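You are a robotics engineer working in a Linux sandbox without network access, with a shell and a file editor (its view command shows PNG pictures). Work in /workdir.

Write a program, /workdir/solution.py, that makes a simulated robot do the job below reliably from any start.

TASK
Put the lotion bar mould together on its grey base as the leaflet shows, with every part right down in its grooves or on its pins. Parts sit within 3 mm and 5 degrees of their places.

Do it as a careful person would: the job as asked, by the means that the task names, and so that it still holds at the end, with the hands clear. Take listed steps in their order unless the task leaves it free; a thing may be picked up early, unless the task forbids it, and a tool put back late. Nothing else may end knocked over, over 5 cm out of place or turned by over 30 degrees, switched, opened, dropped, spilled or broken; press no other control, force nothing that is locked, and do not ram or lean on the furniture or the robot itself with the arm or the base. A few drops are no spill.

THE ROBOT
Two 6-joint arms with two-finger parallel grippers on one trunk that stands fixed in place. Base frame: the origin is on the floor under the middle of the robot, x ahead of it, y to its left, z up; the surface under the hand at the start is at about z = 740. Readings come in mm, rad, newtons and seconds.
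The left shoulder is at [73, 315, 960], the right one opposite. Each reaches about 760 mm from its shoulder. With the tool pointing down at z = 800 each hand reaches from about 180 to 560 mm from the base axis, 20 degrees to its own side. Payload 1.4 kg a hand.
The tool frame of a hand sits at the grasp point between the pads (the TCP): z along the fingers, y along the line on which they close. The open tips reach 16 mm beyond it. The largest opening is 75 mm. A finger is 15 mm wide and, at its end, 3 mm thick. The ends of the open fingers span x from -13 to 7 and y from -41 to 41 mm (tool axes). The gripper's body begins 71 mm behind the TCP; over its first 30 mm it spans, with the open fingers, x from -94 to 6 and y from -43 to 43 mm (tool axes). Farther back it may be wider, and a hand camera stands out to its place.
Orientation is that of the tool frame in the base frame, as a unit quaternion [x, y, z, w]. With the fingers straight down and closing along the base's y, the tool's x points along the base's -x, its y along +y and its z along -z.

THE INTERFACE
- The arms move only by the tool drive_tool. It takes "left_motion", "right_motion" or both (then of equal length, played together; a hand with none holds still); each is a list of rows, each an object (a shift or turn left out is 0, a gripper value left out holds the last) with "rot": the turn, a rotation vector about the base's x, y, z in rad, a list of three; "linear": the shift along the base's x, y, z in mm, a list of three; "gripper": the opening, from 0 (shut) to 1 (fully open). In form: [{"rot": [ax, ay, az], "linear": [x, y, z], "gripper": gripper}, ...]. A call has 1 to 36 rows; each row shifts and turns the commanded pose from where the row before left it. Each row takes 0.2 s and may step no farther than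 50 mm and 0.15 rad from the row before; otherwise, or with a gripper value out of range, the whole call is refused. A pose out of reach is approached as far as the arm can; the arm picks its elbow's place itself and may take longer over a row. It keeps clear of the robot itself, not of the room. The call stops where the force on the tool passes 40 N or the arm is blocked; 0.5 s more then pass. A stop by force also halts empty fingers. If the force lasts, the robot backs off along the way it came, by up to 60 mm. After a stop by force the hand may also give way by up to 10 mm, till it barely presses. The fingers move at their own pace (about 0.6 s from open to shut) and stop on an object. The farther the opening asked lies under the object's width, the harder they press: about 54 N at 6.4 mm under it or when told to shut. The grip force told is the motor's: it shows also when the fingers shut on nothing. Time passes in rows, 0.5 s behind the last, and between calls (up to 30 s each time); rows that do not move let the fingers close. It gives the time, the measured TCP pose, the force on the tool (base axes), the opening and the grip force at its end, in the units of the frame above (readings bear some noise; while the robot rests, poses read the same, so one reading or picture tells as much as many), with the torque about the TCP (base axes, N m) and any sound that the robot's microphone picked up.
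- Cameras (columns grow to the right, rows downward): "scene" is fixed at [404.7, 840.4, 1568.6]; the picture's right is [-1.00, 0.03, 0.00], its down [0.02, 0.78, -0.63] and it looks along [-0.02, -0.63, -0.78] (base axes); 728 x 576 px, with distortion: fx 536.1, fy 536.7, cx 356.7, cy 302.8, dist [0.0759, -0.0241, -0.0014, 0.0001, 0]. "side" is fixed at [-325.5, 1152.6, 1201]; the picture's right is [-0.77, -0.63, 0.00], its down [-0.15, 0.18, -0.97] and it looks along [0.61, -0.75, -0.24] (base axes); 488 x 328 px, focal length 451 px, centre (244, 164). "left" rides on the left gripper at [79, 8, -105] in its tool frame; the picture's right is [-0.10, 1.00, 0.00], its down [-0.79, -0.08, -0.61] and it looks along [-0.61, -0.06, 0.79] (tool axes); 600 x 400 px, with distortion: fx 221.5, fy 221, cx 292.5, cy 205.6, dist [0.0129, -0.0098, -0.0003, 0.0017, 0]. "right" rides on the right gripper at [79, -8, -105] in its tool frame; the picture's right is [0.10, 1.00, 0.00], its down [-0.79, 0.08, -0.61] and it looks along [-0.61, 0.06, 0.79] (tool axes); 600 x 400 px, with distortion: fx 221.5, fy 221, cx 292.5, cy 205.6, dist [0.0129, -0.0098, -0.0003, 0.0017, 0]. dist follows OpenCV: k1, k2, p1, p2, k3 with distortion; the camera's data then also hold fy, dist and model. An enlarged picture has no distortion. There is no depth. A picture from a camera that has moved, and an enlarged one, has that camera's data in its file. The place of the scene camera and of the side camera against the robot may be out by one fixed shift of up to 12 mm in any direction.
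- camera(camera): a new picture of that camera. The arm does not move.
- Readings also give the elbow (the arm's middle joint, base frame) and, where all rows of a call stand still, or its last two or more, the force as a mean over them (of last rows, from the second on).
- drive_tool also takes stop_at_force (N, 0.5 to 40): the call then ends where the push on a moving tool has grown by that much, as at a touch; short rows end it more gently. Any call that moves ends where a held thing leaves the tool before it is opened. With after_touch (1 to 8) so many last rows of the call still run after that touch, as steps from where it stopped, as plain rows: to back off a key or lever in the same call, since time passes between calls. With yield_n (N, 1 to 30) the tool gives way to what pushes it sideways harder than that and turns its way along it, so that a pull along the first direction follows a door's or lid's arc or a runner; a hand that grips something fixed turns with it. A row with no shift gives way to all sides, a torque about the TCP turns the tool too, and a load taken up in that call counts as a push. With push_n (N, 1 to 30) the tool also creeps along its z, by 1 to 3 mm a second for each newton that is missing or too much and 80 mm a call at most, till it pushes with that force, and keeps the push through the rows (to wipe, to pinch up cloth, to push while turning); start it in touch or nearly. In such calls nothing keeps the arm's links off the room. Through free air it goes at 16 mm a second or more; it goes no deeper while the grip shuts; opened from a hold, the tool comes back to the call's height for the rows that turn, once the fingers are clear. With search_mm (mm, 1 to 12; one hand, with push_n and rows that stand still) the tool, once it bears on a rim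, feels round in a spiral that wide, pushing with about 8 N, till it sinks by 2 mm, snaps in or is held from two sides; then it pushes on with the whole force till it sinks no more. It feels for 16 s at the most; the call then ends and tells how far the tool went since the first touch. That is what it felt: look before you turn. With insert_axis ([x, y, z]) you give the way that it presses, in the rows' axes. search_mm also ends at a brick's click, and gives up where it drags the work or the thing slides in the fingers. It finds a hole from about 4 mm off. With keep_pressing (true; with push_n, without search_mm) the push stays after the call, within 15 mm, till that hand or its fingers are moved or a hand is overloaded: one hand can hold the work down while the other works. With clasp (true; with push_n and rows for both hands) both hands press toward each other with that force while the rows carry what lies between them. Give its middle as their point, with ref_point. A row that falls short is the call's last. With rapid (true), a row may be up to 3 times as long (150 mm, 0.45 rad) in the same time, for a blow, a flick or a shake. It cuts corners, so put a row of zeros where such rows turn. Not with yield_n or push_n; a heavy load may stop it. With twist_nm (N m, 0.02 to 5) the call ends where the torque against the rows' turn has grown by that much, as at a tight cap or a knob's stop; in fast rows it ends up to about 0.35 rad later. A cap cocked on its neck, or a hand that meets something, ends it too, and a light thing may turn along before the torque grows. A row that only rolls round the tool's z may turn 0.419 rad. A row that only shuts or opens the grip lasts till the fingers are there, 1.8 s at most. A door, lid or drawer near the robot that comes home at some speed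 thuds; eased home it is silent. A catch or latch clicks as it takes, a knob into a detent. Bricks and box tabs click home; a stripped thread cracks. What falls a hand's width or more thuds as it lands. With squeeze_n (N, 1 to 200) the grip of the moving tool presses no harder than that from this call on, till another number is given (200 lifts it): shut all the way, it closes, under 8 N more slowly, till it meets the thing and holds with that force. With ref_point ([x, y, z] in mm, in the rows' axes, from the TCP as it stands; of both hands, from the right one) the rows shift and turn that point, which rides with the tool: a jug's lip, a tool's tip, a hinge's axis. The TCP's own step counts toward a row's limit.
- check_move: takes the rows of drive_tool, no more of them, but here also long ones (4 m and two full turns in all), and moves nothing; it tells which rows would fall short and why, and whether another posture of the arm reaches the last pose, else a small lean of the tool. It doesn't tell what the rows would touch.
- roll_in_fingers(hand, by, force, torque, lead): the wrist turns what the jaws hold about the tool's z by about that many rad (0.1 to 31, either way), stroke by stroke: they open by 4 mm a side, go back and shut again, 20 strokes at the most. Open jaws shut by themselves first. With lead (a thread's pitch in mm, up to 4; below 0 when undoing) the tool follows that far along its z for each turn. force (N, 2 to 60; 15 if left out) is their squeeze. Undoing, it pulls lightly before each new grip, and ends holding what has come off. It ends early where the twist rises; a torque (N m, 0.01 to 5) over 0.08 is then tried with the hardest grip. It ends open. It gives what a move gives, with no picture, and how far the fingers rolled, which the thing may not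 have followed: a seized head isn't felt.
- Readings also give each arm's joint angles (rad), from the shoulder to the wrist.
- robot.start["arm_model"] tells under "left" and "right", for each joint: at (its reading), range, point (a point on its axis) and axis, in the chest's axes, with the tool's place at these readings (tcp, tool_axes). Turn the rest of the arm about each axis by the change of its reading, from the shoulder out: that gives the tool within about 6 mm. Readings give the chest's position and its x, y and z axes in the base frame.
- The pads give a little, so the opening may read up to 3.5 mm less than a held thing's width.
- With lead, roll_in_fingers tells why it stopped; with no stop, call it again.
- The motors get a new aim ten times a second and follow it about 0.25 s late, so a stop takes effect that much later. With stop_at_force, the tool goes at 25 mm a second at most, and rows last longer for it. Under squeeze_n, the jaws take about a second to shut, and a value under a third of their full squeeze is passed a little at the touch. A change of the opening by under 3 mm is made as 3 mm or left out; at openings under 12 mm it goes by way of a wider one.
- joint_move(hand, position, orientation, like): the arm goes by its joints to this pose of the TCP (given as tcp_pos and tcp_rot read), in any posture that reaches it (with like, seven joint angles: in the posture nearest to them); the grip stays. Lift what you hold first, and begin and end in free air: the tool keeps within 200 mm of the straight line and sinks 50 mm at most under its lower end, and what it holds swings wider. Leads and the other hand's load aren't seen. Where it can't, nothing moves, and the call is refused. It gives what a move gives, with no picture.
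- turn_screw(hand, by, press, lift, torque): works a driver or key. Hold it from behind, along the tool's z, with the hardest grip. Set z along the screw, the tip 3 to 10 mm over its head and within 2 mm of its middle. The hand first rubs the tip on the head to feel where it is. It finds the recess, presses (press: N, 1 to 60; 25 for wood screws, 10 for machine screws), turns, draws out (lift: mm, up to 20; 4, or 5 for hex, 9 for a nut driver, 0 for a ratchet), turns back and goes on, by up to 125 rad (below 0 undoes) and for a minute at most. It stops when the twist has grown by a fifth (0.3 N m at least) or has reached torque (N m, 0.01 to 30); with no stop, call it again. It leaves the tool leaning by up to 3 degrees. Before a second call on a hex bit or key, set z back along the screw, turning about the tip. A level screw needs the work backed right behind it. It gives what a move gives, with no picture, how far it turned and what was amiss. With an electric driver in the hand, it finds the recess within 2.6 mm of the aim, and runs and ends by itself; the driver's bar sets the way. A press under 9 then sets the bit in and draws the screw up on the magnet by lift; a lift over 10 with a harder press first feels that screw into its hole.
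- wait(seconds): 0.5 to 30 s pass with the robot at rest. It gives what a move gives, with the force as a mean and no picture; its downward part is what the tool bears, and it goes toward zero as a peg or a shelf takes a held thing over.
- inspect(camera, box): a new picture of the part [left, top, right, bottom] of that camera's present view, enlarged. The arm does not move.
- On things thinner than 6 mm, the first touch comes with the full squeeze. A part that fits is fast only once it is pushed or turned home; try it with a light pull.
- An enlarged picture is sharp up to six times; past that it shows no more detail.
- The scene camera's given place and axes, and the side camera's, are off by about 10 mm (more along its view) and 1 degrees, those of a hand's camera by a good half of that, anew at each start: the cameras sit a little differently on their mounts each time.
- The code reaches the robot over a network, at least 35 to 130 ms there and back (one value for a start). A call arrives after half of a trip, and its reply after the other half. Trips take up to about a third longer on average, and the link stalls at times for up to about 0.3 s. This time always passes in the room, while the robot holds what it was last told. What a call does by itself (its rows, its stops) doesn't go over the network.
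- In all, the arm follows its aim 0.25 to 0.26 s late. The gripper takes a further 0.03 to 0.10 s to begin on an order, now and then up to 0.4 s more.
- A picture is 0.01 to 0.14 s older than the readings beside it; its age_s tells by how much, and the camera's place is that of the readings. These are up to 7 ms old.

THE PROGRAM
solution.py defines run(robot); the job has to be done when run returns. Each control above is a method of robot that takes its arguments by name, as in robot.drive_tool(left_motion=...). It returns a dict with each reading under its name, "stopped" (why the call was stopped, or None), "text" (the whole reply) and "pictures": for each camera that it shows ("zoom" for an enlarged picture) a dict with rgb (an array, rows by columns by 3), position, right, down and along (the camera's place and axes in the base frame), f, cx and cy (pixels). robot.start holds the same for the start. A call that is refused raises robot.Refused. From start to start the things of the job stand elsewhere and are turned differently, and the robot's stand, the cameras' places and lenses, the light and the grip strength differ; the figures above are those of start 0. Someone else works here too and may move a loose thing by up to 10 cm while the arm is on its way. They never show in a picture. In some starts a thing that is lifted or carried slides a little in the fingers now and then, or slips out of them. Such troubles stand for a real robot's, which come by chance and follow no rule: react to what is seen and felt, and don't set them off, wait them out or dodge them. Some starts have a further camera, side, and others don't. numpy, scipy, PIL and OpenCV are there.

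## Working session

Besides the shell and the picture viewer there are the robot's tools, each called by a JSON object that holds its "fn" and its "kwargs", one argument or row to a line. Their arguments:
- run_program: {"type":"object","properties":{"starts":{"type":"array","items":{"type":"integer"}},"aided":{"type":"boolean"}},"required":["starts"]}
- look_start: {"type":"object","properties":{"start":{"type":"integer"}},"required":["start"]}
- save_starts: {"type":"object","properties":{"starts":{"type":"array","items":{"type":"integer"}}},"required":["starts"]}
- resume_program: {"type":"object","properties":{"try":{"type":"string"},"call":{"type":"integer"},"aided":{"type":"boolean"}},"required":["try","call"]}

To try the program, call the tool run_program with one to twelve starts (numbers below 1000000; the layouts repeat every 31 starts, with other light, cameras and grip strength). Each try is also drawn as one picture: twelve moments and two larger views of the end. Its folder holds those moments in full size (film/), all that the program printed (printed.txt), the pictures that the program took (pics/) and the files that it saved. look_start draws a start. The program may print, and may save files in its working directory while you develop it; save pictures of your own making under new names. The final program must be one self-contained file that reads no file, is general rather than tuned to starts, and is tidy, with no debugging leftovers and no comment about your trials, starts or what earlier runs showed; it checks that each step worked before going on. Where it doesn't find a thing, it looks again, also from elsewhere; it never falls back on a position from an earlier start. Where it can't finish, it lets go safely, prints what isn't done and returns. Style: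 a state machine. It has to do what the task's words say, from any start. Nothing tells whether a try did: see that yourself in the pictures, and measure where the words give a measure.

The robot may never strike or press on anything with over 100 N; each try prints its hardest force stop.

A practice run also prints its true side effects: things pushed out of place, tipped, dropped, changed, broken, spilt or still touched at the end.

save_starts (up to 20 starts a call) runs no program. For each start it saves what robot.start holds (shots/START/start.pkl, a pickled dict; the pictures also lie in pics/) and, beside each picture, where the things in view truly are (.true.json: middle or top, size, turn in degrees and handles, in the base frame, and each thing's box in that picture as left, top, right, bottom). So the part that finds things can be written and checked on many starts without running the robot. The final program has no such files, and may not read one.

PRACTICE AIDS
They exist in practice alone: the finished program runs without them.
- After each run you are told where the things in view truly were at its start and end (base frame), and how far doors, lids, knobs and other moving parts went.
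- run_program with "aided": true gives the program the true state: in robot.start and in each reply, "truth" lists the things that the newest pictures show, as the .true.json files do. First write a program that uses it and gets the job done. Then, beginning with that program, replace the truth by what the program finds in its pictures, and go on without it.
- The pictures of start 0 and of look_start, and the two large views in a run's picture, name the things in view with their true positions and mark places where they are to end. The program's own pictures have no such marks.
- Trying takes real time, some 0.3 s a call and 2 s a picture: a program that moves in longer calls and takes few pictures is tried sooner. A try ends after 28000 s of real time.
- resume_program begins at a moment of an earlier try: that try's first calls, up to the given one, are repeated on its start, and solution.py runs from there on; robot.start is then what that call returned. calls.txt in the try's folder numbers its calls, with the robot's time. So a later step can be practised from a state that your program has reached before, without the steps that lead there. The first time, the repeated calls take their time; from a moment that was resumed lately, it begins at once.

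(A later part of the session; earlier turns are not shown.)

```bash
cd /workdir; ls -la src dev; wc -l src/*; cat dev/cfg.json
```

```text
dev:
total 233216
drwxr-xr-x 3 agent agent      4096 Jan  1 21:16 .
drwxr-xr-x 8 agent agent      4096 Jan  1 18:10 ..
drwxr-xr-x 2 agent agent      4096 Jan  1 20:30 __pycache__
-rw-r--r-- 1 agent agent       655 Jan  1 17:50 an3.py
-rw-r--r-- 1 agent agent      1545 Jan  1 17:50 an4.py
-rw-r--r-- 1 agent agent      1664 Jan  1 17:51 an5.py
-rw-r--r-- 1 agent agent      2186 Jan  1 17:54 an6.py
-rw-r--r-- 1 agent agent      1726 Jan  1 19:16 an7.py
-rw-r--r-- 1 agent agent      6817 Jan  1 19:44 ba.py
-rw-r--r-- 1 agent agent      1365 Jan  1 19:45 ba_out.pkl
-rw-r--r-- 1 agent agent       705 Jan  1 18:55 brief.py
-rw-r--r-- 1 agent agent       185 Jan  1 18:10 build.py
-rw-r--r-- 1 agent agent        63 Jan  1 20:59 cfg.json
-rw-r--r-- 1 agent agent      1574 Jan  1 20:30 dbg.py
-rw-r--r-- 1 agent agent      1792 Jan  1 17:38 dl.py
-rw-r--r-- 1 agent agent       358 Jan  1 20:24 ed.py
-rw-r--r-- 1 agent agent      1563 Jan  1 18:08 ffit.py
-rw-r--r-- 1 agent agent      3553 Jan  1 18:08 ffit2.py
-rw-r--r-- 1 agent agent      4097 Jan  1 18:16 ffit3.py
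-rw-r--r-- 1 agent agent      1501 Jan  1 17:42 fit1.py
-rw-r--r-- 1 agent agent 119163434 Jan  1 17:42 fit2.pkl
-rw-r--r-- 1 agent agent       743 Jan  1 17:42 fit2.py
-rw-r--r-- 1 agent agent      1603 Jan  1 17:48 fit3.py
-rw-r--r-- 1 agent agent      8751 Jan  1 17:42 geo.py
-rw-r--r-- 1 agent agent 119159456 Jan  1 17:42 groups.pkl
-rw-r--r-- 1 agent agent      4993 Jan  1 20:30 harness.py
-rw-r--r-- 1 agent agent       646 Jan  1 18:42 hook1.py
-rw-r--r-- 1 agent agent       148 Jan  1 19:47 hook2.py
-rw-r--r-- 1 agent agent      1229 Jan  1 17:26 kin.py
-rw-r--r-- 1 agent agent       381 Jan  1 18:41 looks.py
-rw-r--r-- 1 agent agent       687 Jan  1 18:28 old_solution.py
-rw-r--r-- 1 agent agent     71475 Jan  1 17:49 poses10.pkl
-rw-r--r-- 1 agent agent     71475 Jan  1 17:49 poses15.pkl
-rw-r--r-- 1 agent agent     71475 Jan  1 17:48 poses4.pkl
-rw-r--r-- 1 agent agent     88612 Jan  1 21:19 prog.py
-rw-r--r-- 1 agent agent      1997 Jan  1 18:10 reach.py
-rw-r--r-- 1 agent agent       945 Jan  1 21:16 slips.py
-rw-r--r-- 1 agent agent       580 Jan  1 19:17 t8.py
-rw-r--r-- 1 agent agent      1137 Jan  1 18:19 t_find.py
-rw-r--r-- 1 agent agent      1018 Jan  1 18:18 t_mount.py
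-rw-r--r-- 1 agent agent      2088 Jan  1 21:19 t_plan.py
-rw-r--r-- 1 agent agent      1965 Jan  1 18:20 t_seq.py
-rw-r--r-- 1 agent agent      1516 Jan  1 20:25 t_survey.py

src:
total 112
drwxr-xr-x 2 agent agent  4096 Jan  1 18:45 .
drwxr-xr-x 8 agent agent  4096 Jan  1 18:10 ..
-rw-r--r-- 1 agent agent  9430 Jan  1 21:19 a_geometry.py
-rw-r--r-- 1 agent agent  3602 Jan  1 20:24 b_kin.py
-rw-r--r-- 1 agent agent  8979 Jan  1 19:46 c_vision.py
-rw-r--r-- 1 agent agent 10886 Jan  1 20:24 d_filter.py
-rw-r--r-- 1 agent agent 10091 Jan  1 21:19 e_arm.py
-rw-r--r-- 1 agent agent 11775 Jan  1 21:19 f_scene.py
-rw-r--r-- 1 agent agent 14108 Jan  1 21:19 g_plan.py
-rw-r--r-- 1 agent agent 13076 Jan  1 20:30 h_skills.py
-rw-r--r-- 1 agent agent  6665 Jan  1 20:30 i_machine.py
  235 src/a_geometry.py
   67 src/b_kin.py
  179 src/c_vision.py
  236 src/d_filter.py
  202 src/e_arm.py
  211 src/f_scene.py
  259 src/g_plan.py
  305 src/h_skills.py
  177 src/i_machine.py
 1871 total
{"resume":"/workdir/runs/021_start6/ck/0060_pick.pkl","raw":1}
```

```bash
cd /workdir; cat src/a_*.py src/b_*.py
```

```text
"""Puts the lotion bar mould together: posts, walls, teal dividers, pink dividers, lock bars.

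The hand cameras do all the sensing. Edge models of the kit are fitted to their pictures,
and one Kalman filter holds the poses of all parts along with the errors of both arms.
A state machine (class Assembly, at the end) plans, picks, fits and checks part after part.
Lengths are in mm; angles are in rad, or in degrees where a name or a docstring says so.
"""
import functools
import itertools
from collections import namedtuple

import cv2
import numpy as np
from scipy.spatial import cKDTree

DEG = np.pi / 180


class Trouble(Exception):
    """A step did not work; the state machine decides what to do about it."""


# ------------------------------------------------------------------ rigid motions (4 x 4)

def pose(position=(0, 0, 0), turn=(0, 0, 0)):
    result = np.eye(4)
    result[:3, :3] = cv2.Rodrigues(np.array(turn, float))[0]
    result[:3, 3] = position
    return result


def shift(x=0.0, y=0.0, z=0.0):
    return pose((x, y, z))


def turned(x=0.0, y=0.0, z=0.0):
    """A turn by a rotation vector given in degrees."""
    return pose(turn=(x * DEG, y * DEG, z * DEG))


def inverse(motion):
    result = np.eye(4)
    result[:3, :3] = motion[:3, :3].T
    result[:3, 3] = -motion[:3, 3] @ motion[:3, :3]
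    return result


def apply(motion, points):
    return np.asarray(points, float) @ motion[:3, :3].T + motion[:3, 3]


def turn_of(motion):
    return cv2.Rodrigues(np.ascontiguousarray(motion[:3, :3]))[0].ravel()


def angle_of(motion):
    return np.linalg.norm(turn_of(motion))


def heading_of(motion):
    """The direction of the x axis seen from above, in degrees."""
    return np.arctan2(motion[1, 0], motion[0, 0]) / DEG


def blend(first, second, share):
    step = inverse(first) @ second
    return first @ pose(step[:3, 3] * share, turn_of(step) * share)


def skew(v):
    return np.array([[0, -v[2], v[1]], [v[2], 0, -v[0]], [-v[1], v[0], 0]])


def adjoint(motion):
    """Carries a twist (shift, turn) from a frame's own axes into those of its surroundings."""
    result = np.zeros((6, 6))
    result[:3, :3] = result[3:, 3:] = motion[:3, :3]
    result[:3, 3:] = skew(motion[:3, 3]) @ motion[:3, :3]
    return result


def angle_about(axis, first, second):
    return np.arctan2(axis @ skew(first) @ second, first @ second - (first @ axis) * (second @ axis))


def spread(mm, degrees):
    """Standard deviations of a twist; each argument is one number or three."""
    return np.r_[np.broadcast_to(mm, 3), np.broadcast_to(degrees, 3) * DEG]


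# ------------------------------------------------------------------ the kit
# A part's frame lies in the middle of its underside, with x along it and z up.

TABLE_HEIGHT, BOARD_HEIGHT = 740.0, 9.0
BASE_HALF, BASE_TOP = 102.0, 20.0
SOCKET_AT, SOCKET_HALF, SOCKET_FLOOR = 87.0, 8.6, 8.0
POST_HALF, POST_TOP, PIN_TOP = 7.9, 54.0, 67.0
WALL_HALF, WALL_HEIGHT, GROOVE_AT = 7.9, 42.0, 27.0
RIM = BASE_TOP + WALL_HEIGHT
BEVEL = 0.22  # rounded edges show this far inside the faces


def box(x, y, z):
    """Lower and upper corner from three ranges; a single number r stands for (-r, r)."""
    return np.array([sorted(r) if np.ndim(r) else (-r, r) for r in (x, y, z)], float).T


def prism_edges(outline, low, high):
    edges = []
    for a, b in zip(outline, np.roll(outline, -1, 0)):
        edges += [[(*a, high), (*b, high)], [(*a, low), (*a, high)], [(*a, low), (*b, low)]]
    return edges


def box_edges(corners):
    (x0, y0, z0), (x1, y1, z1) = corners
    return prism_edges([(x0, y0), (x1, y0), (x1, y1), (x0, y1)], z0, z1)


def ring_edges(x, radius, z):
    points = [(x + radius * np.cos(a), radius * np.sin(a), z) for a in np.linspace(0, 2 * np.pi, 13)]
    return [[a, b] for a, b in zip(points, points[1:])]


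def mirrored(quarter):
    """A whole outline from its part in the first quadrant."""
    quarter = np.array(quarter, float)
    return np.r_[quarter, (quarter * (-1, 1))[::-1], -quarter, (quarter * (1, -1))[::-1]]


class Shape:
    """Edges to look for in pictures, and boxes that fill the solid."""

    def __init__(self, name, edges, boxes, headings=(0, 180), two_sided=False):
        self.name = name
        self.edges = np.array(edges, float).reshape(-1, 2, 3)
        self.boxes = np.array(boxes, float).reshape(-1, 2, 3)
        points = np.r_[self.edges, self.boxes].reshape(-1, 3)
        self.low, self.high = points.min(0), points.max(0)
        self.middle = (self.low + self.high) / 2
        self.upside_down = shift(z=2 * self.middle[2]) @ turned(180)
        self.symmetries = [turned(z=heading) for heading in headings]
        self.symmetries += [turn @ self.upside_down for turn in self.symmetries] * two_sided
        self.corners = np.array(list(itertools.product(*zip(self.low, self.high))))
        reach = np.maximum((self.high - self.low) / 2 - 7, 0)
        self.core = self.middle + list(itertools.product(*(np.linspace(-r, r, int(r / 4) + 1) for r in reach)))


SIGNS = list(itertools.product((-1, 1), repeat=2))
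QUARTER_TURNS = (0, 90, 180, 270)


def base_shape():
    inner, outer = SOCKET_AT - SOCKET_HALF, SOCKET_AT + SOCKET_HALF
    height = (BEVEL, BASE_TOP - BEVEL)
    edges = box_edges(box(BASE_HALF, BASE_HALF, height))
    for sx, sy in SIGNS:
        edges += box_edges(box((sx * inner, sx * outer), (sy * inner, sy * outer), (SOCKET_FLOOR, height[1])))
    boxes = [box(BASE_HALF, BASE_HALF, (0, SOCKET_FLOOR)), box(inner, BASE_HALF, height),
             box(BASE_HALF, inner, height)]
    for s in (-1, 1):
        lip = (s * outer, s * BASE_HALF)
        boxes += [box(lip, BASE_HALF, height), box(BASE_HALF, lip, height)]
    return Shape("base", edges, boxes, QUARTER_TURNS)


def post_shape():
    half, core, height = POST_HALF, 3.07, (BEVEL, POST_TOP - BEVEL)
    corner = [(core, core, 0), (half, core, 0), (half, half, 0), (core, half, 0), (core, core, 0)]
    outline = [point[:2] for quarter in QUARTER_TURNS for point in apply(turned(z=quarter), corner)]
    edges = prism_edges(outline, *height) + ring_edges(0, 1.75, PIN_TOP) + ring_edges(0, 3.1, PIN_TOP - 1.4)
    boxes = [box(core, core, height), box(2.2, 2.2, (BEVEL, PIN_TOP - 1.4))]
    boxes += [box((sx * core, sx * half), (sy * core, sy * half), height) for sx, sy in SIGNS]
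    return Shape("corner post", edges, boxes, QUARTER_TURNS)


def wall_shape():
    tip, end, tongue, web, height = 82.25, 78.35, 2.27, 4.37, (BEVEL, WALL_HEIGHT - BEVEL)
    near, far = GROOVE_AT - 2.65, GROOVE_AT + 2.65
    outline = mirrored([(tip, tongue), (end, tongue), (end, WALL_HALF), (far, WALL_HALF), (far, web),
                        (near, web), (near, WALL_HALF)])
    boxes = [box(tip, tongue, height), box(end, web, height), box(near, WALL_HALF, height),
             box((far, end), WALL_HALF, height), box((-far, -end), WALL_HALF, height)]
    return Shape("wall", prism_edges(outline, *height), boxes, two_sided=True)


def divider_shape(name, slots_up):
    end, half, near, far = 81.85, 1.8, GROOVE_AT - 2.7, GROOVE_AT + 2.7
    back, slot, lip = (BEVEL, 20.45, WALL_HEIGHT - BEVEL) if slots_up else (WALL_HEIGHT - BEVEL, 21.55, BEVEL)
    side = [(end, back), (end, lip), (far, lip), (far, slot), (near, slot), (near, lip)]
    outline = side + [(-x, z) for x, z in side[::-1]]
    edges = np.array(prism_edges(outline, -half, half))[:, :, [0, 2, 1]]
    boxes = [box(end, half, (back, slot))]
    boxes += [box(x, half, (back, lip)) for x in (near, (far, end), (-far, -end))]
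    return Shape(name, edges, boxes)


def bar_shape():
    solid = box(97.9, 8.87, (BEVEL, 10 - BEVEL))
    holes = [edge for x in (-SOCKET_AT, SOCKET_AT) for z in solid[:, 2] for edge in ring_edges(x, 4.6, z)]
    return Shape("lock bar", box_edges(solid) + holes, [solid], two_sided=True)


BASE, POST, WALL, BAR = base_shape(), post_shape(), wall_shape(), bar_shape()
TEAL, PINK = divider_shape("teal divider", True), divider_shape("pink divider", False)

# Where the board's holders take the parts; the board's frame lies under the base's middle.
STOWED = ([(POST, shift(x, y)) for y in (344, 392) for x in (-28, 28)]
          + [(WALL, shift(y=147 + 49 * i)) for i in range(4)]
          + [(shape, shift(y=-147 - 48 * i)) for i, shape in enumerate((TEAL, PINK, TEAL, PINK))]
          + [(BAR, shift(0, y, 8.4)) for y in (-341, -391)])


def board_shape():
    solids = [box((-159.7, 129.3), 419.3, (-BOARD_HEIGHT, 0)), box(45.7, (326.3, 409.6), (0, 8.75))]
    for shape, place in STOWED:
        y = place[1, 3]
        if shape in (TEAL, PINK):
            solids += [box((sx * 50.8, sx * 68.8), (y + sy * 2.5, y + sy * 9.8), (0, 11.75)) for sx, sy in SIGNS]
        elif shape is BAR:
            solids += [box((s * 55.3, s * 64.5), (y - 12.7, y + 12.7), (0, 8.4)) for s in (-1, 1)]
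    return Shape("board", [edge for solid in solids for edge in box_edges(solid)], solids, (0,))


BOARD = board_shape()

# The leaflet's steps: the shape of the part, and its seats in the base's frame.
ACROSS = turned(z=90)
STEPS = [
    (POST, [shift(sx * SOCKET_AT, sy * SOCKET_AT, SOCKET_FLOOR) for sx, sy in SIGNS]),
    (WALL, [turned(z=side) @ shift(0, SOCKET_AT, BASE_TOP) for side in QUARTER_TURNS]),
    (TEAL, [shift(s * GROOVE_AT, 0, BASE_TOP) @ ACROSS for s in (1, -1)]),
    (PINK, [shift(0, s * GROOVE_AT, BASE_TOP) for s in (1, -1)]),
    (BAR, [shift(s * SOCKET_AT, 0, RIM) @ ACROSS for s in (1, -1)]),
]


# ------------------------------------------------------------------ arm kinematics

class Kinematics:
    """One arm: a yaw joint, three parallel pitch joints, and a wrist of two crossing axes."""

    JOINTS = [0, 1, 3, 4, 5, 6]

    def __init__(self, model, chest):
        self.home = np.array(model["at"])[self.JOINTS]
        self.limits = np.array(model["range"])[self.JOINTS]
        self.points = apply(chest, model["point"])[self.JOINTS]
        axes = (np.array(model["axis"]) @ chest[:3, :3].T)[self.JOINTS]
        self.axes = axes / np.linalg.norm(axes, axis=1)[:, None]
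        self.tool = chest @ pose(model["tcp"], turn_of(np.array(model["tool_axes"]).T))
        self.wrist = self.points[4] + self.axes[4] * ((self.points[5] - self.points[4]) @ self.axes[4])
        self.upper, self.fore = self.points[2] - self.points[1], self.points[3] - self.points[2]
        self.straight = self.home[2] - angle_about(self.axes[2], self.upper, self.fore)

    def _joint(self, index, change):
        motion = pose(turn=self.axes[index] * change)
        motion[:3, 3] = self.points[index] - motion[:3, :3] @ self.points[index]
        return motion

    def forward(self, joints):
        """The tool's pose, and its twist for a unit turn of each joint."""
        motion, screws = np.eye(4), np.zeros((6, 6))
        for index, change in enumerate(joints - self.home):
            axis = motion[:3, :3] @ self.axes[index]
            screws[:, index] = np.r_[skew(apply(motion, self.points[index])) @ axis, axis]
            motion = motion @ self._joint(index, change)
        return motion @ self.tool, screws

    def skeleton(self, joints):
        """The middles of the joints, from the foot to the wrist."""
        motions = itertools.accumulate(map(self._joint, range(5), joints - self.home), np.matmul, initial=np.eye(4))
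        return np.array([apply(motion, point) for motion, point in zip(motions, self.points)])

    def solve(self, tool):
        """Joint angles for a pose of the tool, elbow up; None if the arm is too short."""
        motion = tool @ inverse(self.tool)
        foot, pitch_axis = self.points[0], self.axes[1]
        yaw = angle_about(self.axes[0], self.wrist - foot, apply(motion, self.wrist) - foot)
        motion = self._joint(0, -yaw) @ motion
        pointing = motion[:3, :3] @ self.axes[5]
        pitch = angle_about(pitch_axis, self.axes[5], pointing)
        pitched = pose(turn=pitch_axis * pitch)[:3, :3]
        rest = pitched.T @ motion[:3, :3]
        swing = angle_about(self.axes[4], self.axes[5], rest @ self.axes[5])
        roll = angle_about(self.axes[5], rest.T @ self.axes[4], self.axes[4])
        span = apply(motion, self.wrist) + pitched @ (self.points[3] - self.wrist) - self.points[1]
        upper, fore = np.linalg.norm(self.upper), np.linalg.norm(self.fore)
        cosine = (span @ span - upper ** 2 - fore ** 2) / (2 * upper * fore)
        if abs(cosine) >= 1:
            return None
        elbow = self.straight + np.arccos(cosine) - self.home[2]
        bent = self.upper + pose(turn=pitch_axis * elbow)[:3, :3] @ self.fore
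        shoulder = angle_about(pitch_axis, bent, span)
        return self.home + (yaw, shoulder, elbow, pitch - shoulder - elbow, swing, roll)

    def margin(self, joints):
        """Degrees left to the nearest joint limit, a straight elbow counting as one."""
        if joints is None:
            return -np.inf
        to_limits = np.minimum(joints - self.limits[:, 0], self.limits[:, 1] - joints)
        return min(to_limits.min(), (joints[2] - self.straight - 15 * DEG) / 2) / DEG
```

```bash
cd /workdir; cat src/c_*.py src/d_*.py
```

```text
# ------------------------------------------------------------------ the gripper, in the tool's axes

FULL_OPENING, FINGERTIP, FINGER_FRONT, PAD_HALF = 75.0, 16.0, 6.1, 7.5
# Sections through a finger: z, x of its slanted back, inner and outer face beyond half the opening.
FINGER = np.array([(15.5, -2.6, -0.4, 2.9), (8, -12.2, 0, 4.2), (0, -20.6, 0.4, 5.5), (-10.7, -29.6, 0.9, 7.3),
                   (-32, -47.6, 2, 16.1), (-50, -63, 2.9, 23.5), (-60, -94, 3, 25)])


def finger_sections(width, side):
    return np.array([[(x, side * (width / 2 + y), z) for x in (back, FINGER_FRONT) for y in (inner, outer)]
                     for z, back, inner, outer in FINGER])


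def finger_outline(width):
    """The edges at which a hand's own camera sees its open fingers against the background."""
    edges = []
    for side in (-1, 1):
        sections = finger_sections(width, side)[:5]
        edges += [(a[k], b[k]) for a, b in zip(sections, sections[1:]) for k in (0, 3)]
        edges.append([(FINGER_FRONT, side * (width / 2 + y), FINGERTIP) for y in (0, 2.4)])
    return Shape("fingers", edges, [])


def gripper_pieces(width):
    """Convex pieces, as corner points, that together cover the gripper."""
    half = max(52.0, width / 2 + 27)
    pieces = [np.array(list(itertools.product((-94, 8), (-half, half), (-54, -100))), float)]
    for side in (-1, 1):
        sections = finger_sections(width, side)
        pieces += [np.r_[a, b] for a, b in zip(sections, sections[1:])]
    return pieces


# ------------------------------------------------------------------ pictures

def to_pixels(points, focal, centre):
    return points[:, :2] / np.maximum(points[:, 2:], 1.0) * focal + centre


class View:
    """An undistorted picture of a hand camera; points are given in the camera's axes."""

    def __init__(self, picture):
        self.image = cv2.GaussianBlur(np.asarray(picture["rgb"], np.float32), (0, 0), 0.8)
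        self.focal = picture["f"]
        self.centre = np.array([picture["cx"], picture["cy"]]) - 0.5
        self.size = np.array(self.image.shape[1::-1])
        self.covered = np.zeros(self.image.shape[:2], np.uint8)

    def project(self, points):
        return to_pixels(points, self.focal, self.centre)

    def cover(self, pieces):
        for piece in pieces:
            corners = np.clip(np.round(self.project(piece)), -3e4, 3e4).astype(np.int32)
            cv2.fillConvexPoly(self.covered, cv2.convexHull(corners), 1)
        reach = 2 * int(1.5 + self.focal / 150) + 1
        self.covered = cv2.dilate(self.covered, np.ones((reach, reach), np.uint8))

    def shows(self, points):
        pixels = self.project(points)
        inside = (points[:, 2] > 15) & (pixels > 4).all(1) & (pixels < self.size - 5).all(1)
        columns, rows = pixels[inside].round().astype(int).T
        inside[inside] = self.covered[rows, columns] == 0
        return inside

    def colours(self, pixels):
        pixels = pixels.astype(np.float32)
        return cv2.remap(self.image, pixels[..., 0], pixels[..., 1], cv2.INTER_LINEAR,
                         borderMode=cv2.BORDER_REPLICATE)

    def contrast_across(self, pixels, normals, radius):
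        """The colour gradient along each normal, at whole pixels from -radius to radius."""
        line = pixels[:, None] + np.arange(-radius - 1, radius + 2)[None, :, None] * normals[:, None]
        aside = 1.5 * normals[:, None, ::-1] * (1, -1)
        colours = sum(self.colours(line + k * aside) for k in (-1, 0, 1))
        return np.linalg.norm(colours[:, 2:] - colours[:, :-2], axis=2) / 6


def nearest_peaks(contrast):
    """Offset from the middle and height of the peak in each row that is both near and clear."""
    radius = contrast.shape[1] // 2
    offsets = np.arange(1 - radius, radius)
    left, middle, right = contrast[:, :-2], contrast[:, 1:-1], contrast[:, 2:]
    merit = ((middle > left) & (middle >= right)) * np.minimum(middle, 10) * np.exp(-1.5 * (offsets / radius) ** 2)
    best = np.arange(len(contrast)), merit.argmax(1)
    a, b, c = left[best], middle[best], right[best]
    fraction = np.clip(0.5 * (a - c) / np.minimum(a - 2 * b + c, -1e-6), -0.5, 0.5)
    return offsets[best[1]] + fraction, np.where(merit[best] > 0, b, 0)


def crosses(origin, ends, boxes):
    """Whether the line from the origin to each end runs through one of the boxes."""
    rays = ends - origin
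    scale = 1 / np.where(abs(rays) < 1e-9, 1e-9, rays)[:, None]
    first, second = (boxes[:, 0] + 0.06 - origin) * scale, (boxes[:, 1] - 0.06 - origin) * scale
    enter, leave = np.minimum(first, second).max(2), np.maximum(first, second).min(2)
    return ((leave > np.maximum(enter, 0)) & (enter < 1)).any(1)


class Samples:
    """Points on those edges of some shapes that a view should show."""

    SPACING = 6.0

    def __init__(self, view, shapes, places):
        self.view = view
        owner = np.concatenate([np.full(len(shape.edges), k) for k, shape in enumerate(shapes)])
        edges = np.concatenate([shape.edges for shape in shapes])
        ends = np.concatenate([apply(place, shape.edges) for shape, place in zip(shapes, places)])
        length = np.linalg.norm(view.project(ends[:, 0]) - view.project(ends[:, 1]), axis=1)
        counts = np.where(length > 2.5, np.clip(np.ceil(length / self.SPACING), 1, 150), 0).astype(int)
        edge = np.repeat(np.arange(len(edges)), counts)
        share = ((np.arange(len(edge)) - (np.cumsum(counts) - counts)[edge] + 0.5) / counts[edge])[:, None]
        points = ends[edge, 0] * (1 - share) + ends[edge, 1] * share
        keep = np.flatnonzero(view.shows(points))
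        for shape, place in zip(shapes, places):
            to_shape = inverse(place)
            eye, local = to_shape[:3, 3], apply(to_shape, points[keep])
            behind = crosses(eye, local, np.array([[shape.low, shape.high]]))
            behind[behind] = crosses(eye, local[behind], shape.boxes)
            keep = keep[~behind]
        edge, share = edge[keep], share[keep]
        self.owner = owner[edge]
        self.points = edges[edge, 0] * (1 - share) + edges[edge, 1] * share
        self.tangents = edges[edge, 1] - edges[edge, 0]
        self.place(places)
        self.weights = np.where(self._crowded(), 0.1, 1.0)

    def place(self, places):
        """Project the points anew; rows say how far each moves for a twist in the camera's axes."""
        places = np.array(places)[self.owner]
        points = np.einsum("nij,nj->ni", places[:, :3, :3], self.points) + places[:, :3, 3]
        tangents = np.einsum("nij,nj->ni", places[:, :3, :3], self.tangents)
        self.pixels = self.view.project(points)
        along = self.view.project(points + 1e-4 * tangents) - self.pixels
        self.normals = along[:, ::-1] * (-1, 1) / (np.linalg.norm(along, axis=1)[:, None] + 1e-15)
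        depth = np.maximum(points[:, 2:], 1.0)
        pull = np.c_[self.normals, -(self.normals * points[:, :2] / depth).sum(1)] * self.view.focal / depth
        self.rows = np.c_[pull, np.cross(points, pull)]

    def _crowded(self):
        """Points whose edge runs so close beside another that the picture merges the two."""
        a, b = cKDTree(self.pixels).query_pairs(5.0, output_type="ndarray").T
        apart = abs(((self.pixels[a] - self.pixels[b]) * self.normals[a]).sum(1))
        close = (abs((self.normals[a] * self.normals[b]).sum(1)) > 0.9) & (apart > 0.5) & (apart < 3.5)
        return np.isin(np.arange(len(self.pixels)), np.r_[a[close], b[close]])

    def contrast(self, radius, chosen=slice(None)):
        pixels = self.pixels[chosen]
        if not len(pixels):
            return np.zeros((0, 2 * radius + 1), np.float32)
        return self.view.contrast_across(pixels, self.normals[chosen], radius)


def crosswise(normals):
    """Which edges run across the way that most of them run in the picture."""
    main = np.linalg.eigh(normals.T @ normals)[1][:, 1]
    return abs(normals @ main) < 0.6


def best_offset(contrast, rows, weights, rng):
    """The draw z from a unit normal prior for which the shifts rows @ z land best on contrast."""
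    radius = contrast.shape[1] // 2
    edginess = contrast / (contrast + 5)
    edginess = (edginess - edginess.mean(1, keepdims=True)) * weights[:, None] * min(1.0, 150 / weights.sum())
    starts = np.arange(len(rows)) * contrast.shape[1]
    mean, root = np.zeros(6), np.eye(6)
    for blur in (radius / 10, radius / 14, radius / 20, radius / 40, 0, 0):
        table = cv2.GaussianBlur(edginess, (0, 1), max(0.7, blur)).ravel()
        draws = mean + rng.standard_normal((300 + 40 * radius, 6)) @ root.T
        draws[0] = mean
        cells = np.clip((draws @ rows.T).astype(np.float32) + radius + 0.5, 0, 2 * radius).astype(np.int32)
        merit = table[cells + starts].sum(1) - 0.25 * (draws ** 2).sum(1)
        elite = draws[np.argsort(-merit)[:24]]
        mean, root = elite[:3].mean(0), np.linalg.cholesky(np.cov(elite.T) + 1e-6 * np.eye(6))
    return mean


# ------------------------------------------------------------------ what is known, and how well

class Belief:
    """The covariance of the errors of all frames; each frame owns some of its columns."""

    def __init__(self):
        self.frames = []
        self.covariance = np.zeros((0, 0))

    def enrol(self, frame, deviations):
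        start = len(self.covariance)
        self.frames.append(frame)
        self.covariance = np.pad(self.covariance, (0, len(deviations)))
        columns = np.arange(start, len(self.covariance))
        self.loosen(columns, deviations)
        return columns

    def loosen(self, columns, deviations):
        self.covariance[columns, columns] += np.square(deviations)

    def reset(self, columns, deviations):
        self.covariance[columns, :] = self.covariance[:, columns] = 0
        self.loosen(columns, deviations)

    def correct(self, step):
        for frame in self.frames:
            frame.correct(step[frame.columns])

    def after(self, information, covariance=None):
        covariance = self.covariance if covariance is None else covariance
        result = np.linalg.solve(np.eye(len(covariance)) + covariance @ information, covariance)
        return (result + result.T) / 2

    def observe(self, rows, errors, deviations):
        """Take in a measurement of rows @ (all errors)."""
        weighted = rows.T / np.square(deviations)
        self.covariance = self.after(weighted @ rows)
        self.correct(self.covariance @ weighted @ errors)

    def save(self):
        return self.covariance.copy(), [frame.local.copy() for frame in self.frames]

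    def restore(self, saved):
        self.covariance = saved[0].copy()
        for frame, local in zip(self.frames, saved[1]):
            frame.local = local.copy()


class Frame:
    """An uncertain pose relative to a parent frame."""

    def __init__(self, belief, parent, local, deviations):
        self.belief, self.parent, self.local = belief, parent, local
        self.columns = belief.enrol(self, deviations)

    def pose(self):
        return self.local if self.parent is None else self.parent.pose() @ self.local

    def jacobian(self):
        """The frame's twist in the world for a unit of each error."""
        result = np.zeros((6, len(self.belief.covariance))) if self.parent is None else self.parent.jacobian()
        result[:, self.columns] += adjoint(self.pose())
        return result

    def correct(self, step):
        self.local = self.local @ pose(step[:3], step[3:])

    def loosen(self, mm, degrees):
        self.belief.loosen(self.columns, spread(mm, degrees))

    def deviations(self):
        return np.sqrt(np.maximum(self.belief.covariance[self.columns, self.columns], 0))

    def put(self, parent, local, mm, degrees):
        self.parent, self.local = parent, local
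        self.belief.reset(self.columns, spread(mm, degrees))

    def against(self, other):
        """The frame's twist against another one, in its own axes, for a unit of each error."""
        return adjoint(inverse(self.pose())) @ (self.jacobian() - other.jacobian())

    def rattle(self, rest, mm, degrees, memory=0.9):
        """The frame may have moved anywhere within its play around a pose of rest."""
        self.local = blend(rest, self.local, memory)
        self.belief.covariance[self.columns, :] *= memory
        self.belief.covariance[:, self.columns] *= memory
        self.belief.loosen(self.columns, spread(mm, degrees) * np.sqrt(1 - memory ** 2))

    def rebase(self, parent, relabel=np.eye(4)):
        """Hang the frame on another parent, and turn its axes, without losing what is known."""
        place = self.pose() @ relabel
        change = np.eye(len(self.belief.covariance))
        change[self.columns] = adjoint(inverse(place)) @ (self.jacobian() - parent.jacobian())
        self.belief.covariance = change @ self.belief.covariance @ change.T
        self.parent, self.local = parent, inverse(parent.pose()) @ place


class Body(Frame):
    """A thing with a shape. After a look, shown counts its edge points in view,
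    and match is the share of them that the pictures bear out."""

    def __init__(self, belief, shape, parent, local, deviations):
        super().__init__(belief, parent, local, deviations)
        self.shape = shape
        self.shown, self.match = 0, 0.0
        self.lost, self.seat = False, None

    def confirmed(self):
        return self.shown >= 15 and self.match >= Fit.GOOD_MATCH

    def refuted(self):
        return self.shown >= 15 and self.match < Fit.GOOD_MATCH


class Fit:
    """Brings the belief into line with pictures that one camera took from one place."""

    GOOD_MATCH = 0.4
    PIXEL_NOISE = 0.6

    def __init__(self, belief, camera, views, bodies):
        self.belief, self.camera, self.views, self.bodies = belief, camera, views, bodies
        self.rng = np.random.default_rng(0)
        self.moved = np.zeros(len(belief.covariance))
        self.left_open = belief.covariance
        self._sample()

    def run(self, anchors):
        """Align the anchors as one piece, then each other body, then polish all together."""
        others = [body for body in self.bodies if body not in anchors]
        for group in [anchors] + [[body] for body in others]:
            self._search(group)
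        self._sample()
        for radius in (5, 4):
            self._polish(radius, self.bodies)
        self._grade()
        trusted = [body for body in self.bodies if body.match >= 0.8 * self.GOOD_MATCH]
        for radius in (3, 3):
            information = self._polish(radius, trusted)
        self._grade()
        self.belief.covariance = self.belief.after(information)

    def _places(self):
        to_camera = inverse(self.camera.pose())
        return [to_camera @ body.pose() for body in self.bodies]

    def _sample(self):
        shapes, places = [body.shape for body in self.bodies], self._places()
        self.samples = [Samples(view, shapes, places) for view in self.views]

    def _relative(self, body):
        """The body's twist against the camera, in the camera's axes, for a unit of each error."""
        return adjoint(inverse(self.camera.pose())) @ (body.jacobian() - self.camera.jacobian())

    def _move(self, step):
        self.belief.correct(step)
        self.moved += step
        places = self._places()
        for samples in self.samples:
            samples.place(places)

    def _search(self, group):
        owners, narrowing = [self.bodies.index(body) for body in group], 1.0
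        while True:
            chosen = [np.flatnonzero(np.isin(samples.owner, owners)) for samples in self.samples]
            count = sum(map(len, chosen))
            if count < 12:
                return
            chosen = [indices[::1 + count // 350] for indices in chosen]
            rows, normals = (np.concatenate([getattr(samples, name)[k] for samples, k in zip(self.samples, chosen)])
                             for name in ("rows", "normals"))
            across = crosswise(normals)
            weights = np.where(across, np.clip(0.5 * len(rows) / (across.sum() + 1), 1, 4), 1)
            relative = self._relative(group[0])
            root = np.linalg.cholesky(relative @ self.left_open @ relative.T + np.diag(spread(0.02, 0.01) ** 2))
            doubt = np.percentile(np.linalg.norm(rows @ root, axis=1), 80) * narrowing
            if doubt > 1:
                radius = int(min(60, 3 * doubt + 3))
                contrast = np.concatenate([s.contrast(radius, k) for s, k in zip(self.samples, chosen)])
                offset = narrowing * best_offset(contrast, narrowing * rows @ root, weights, self.rng)
                self._move(self.left_open @ relative.T @ np.linalg.solve(root.T, offset))
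            if doubt < 7:
                break
            narrowing *= 0.4
            self._sample()
        self.left_open = self.belief.after(relative.T @ rows.T @ rows @ relative / 25, self.left_open)

    def _all(self, name):
        return np.concatenate([getattr(samples, name) for samples in self.samples])

    def _match(self, radius):
        """For all points: the offset of the nearest edge, and how that edge stands out."""
        contrast = np.concatenate([samples.contrast(8) for samples in self.samples])
        offsets, heights = nearest_peaks(contrast[:, 8 - radius:9 + radius])
        return offsets, heights / np.minimum(1.5 + 2.5 * np.median(contrast, 1), 11)

    @staticmethod
    def _model_noise(shape, sight):
        """The covariance of what no number of edge points averages out: a body's pose, and its size."""
        distance = np.linalg.norm(sight) / 100
        noise = np.diag(np.r_[spread(0.06 * distance, 0.05), np.full(3, 0.1)] ** 2) * (16 if shape is BOARD else 1)
        noise[:3, :3] += np.outer(sight, sight) * (0.001 * distance) ** 2
        return noise

    def _polish(self, radius, trusted):
        offsets, clearness = self._match(radius)
        weights = self._all("weights") * np.clip(clearness / 1.5, 0, 1) ** 2 / (1 + (4 * offsets / radius) ** 2) ** 2
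        owner, rows, points = self._all("owner"), self._all("rows"), self._all("points")
        information, pull = np.zeros_like(self.belief.covariance), np.zeros_like(self.moved)
        for index, (body, place) in enumerate(zip(self.bodies, self._places())):
            own, shape = owner == index, body.shape
            if body in trusted and own.sum() >= 8:
                local = rows[own] @ adjoint(place)
                effects = np.c_[local, local[:, :3] * (points[own] - shape.middle) / (shape.high - shape.middle)]
                weighted = effects.T * weights[own] / self.PIXEL_NOISE ** 2
                noise = self._model_noise(shape, points[own].mean(0) - inverse(place)[:3, 3])
                weighted = np.linalg.solve(np.eye(9) + weighted @ effects @ noise, weighted)[:6]
                relative = body.against(self.camera)
                information += relative.T @ (weighted @ local) @ relative
                pull += relative.T @ (weighted @ offsets[own])
        self._move(self.belief.after(information) @ (pull + information @ self.moved) - self.moved)
        return information

    def _grade(self):
        """Long edges also match a part that has slid along itself, so the others are judged apart."""
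        offsets, clearness = self._match(3)
        borne_out = (abs(offsets) < 1.2) & (clearness > 1)
        owner, weights, normals = self._all("owner"), self._all("weights"), self._all("normals")
        for index, body in enumerate(self.bodies):
            own = owner == index
            across = np.sqrt(weights[own]) * crosswise(normals[own])
            body.shown = weights[own].sum()
            body.match = min(weights[own] @ borne_out[own] / max(body.shown, 1e-9),
                             (across @ borne_out[own] + 2) / (across.sum() + 2) + 0.1)
```

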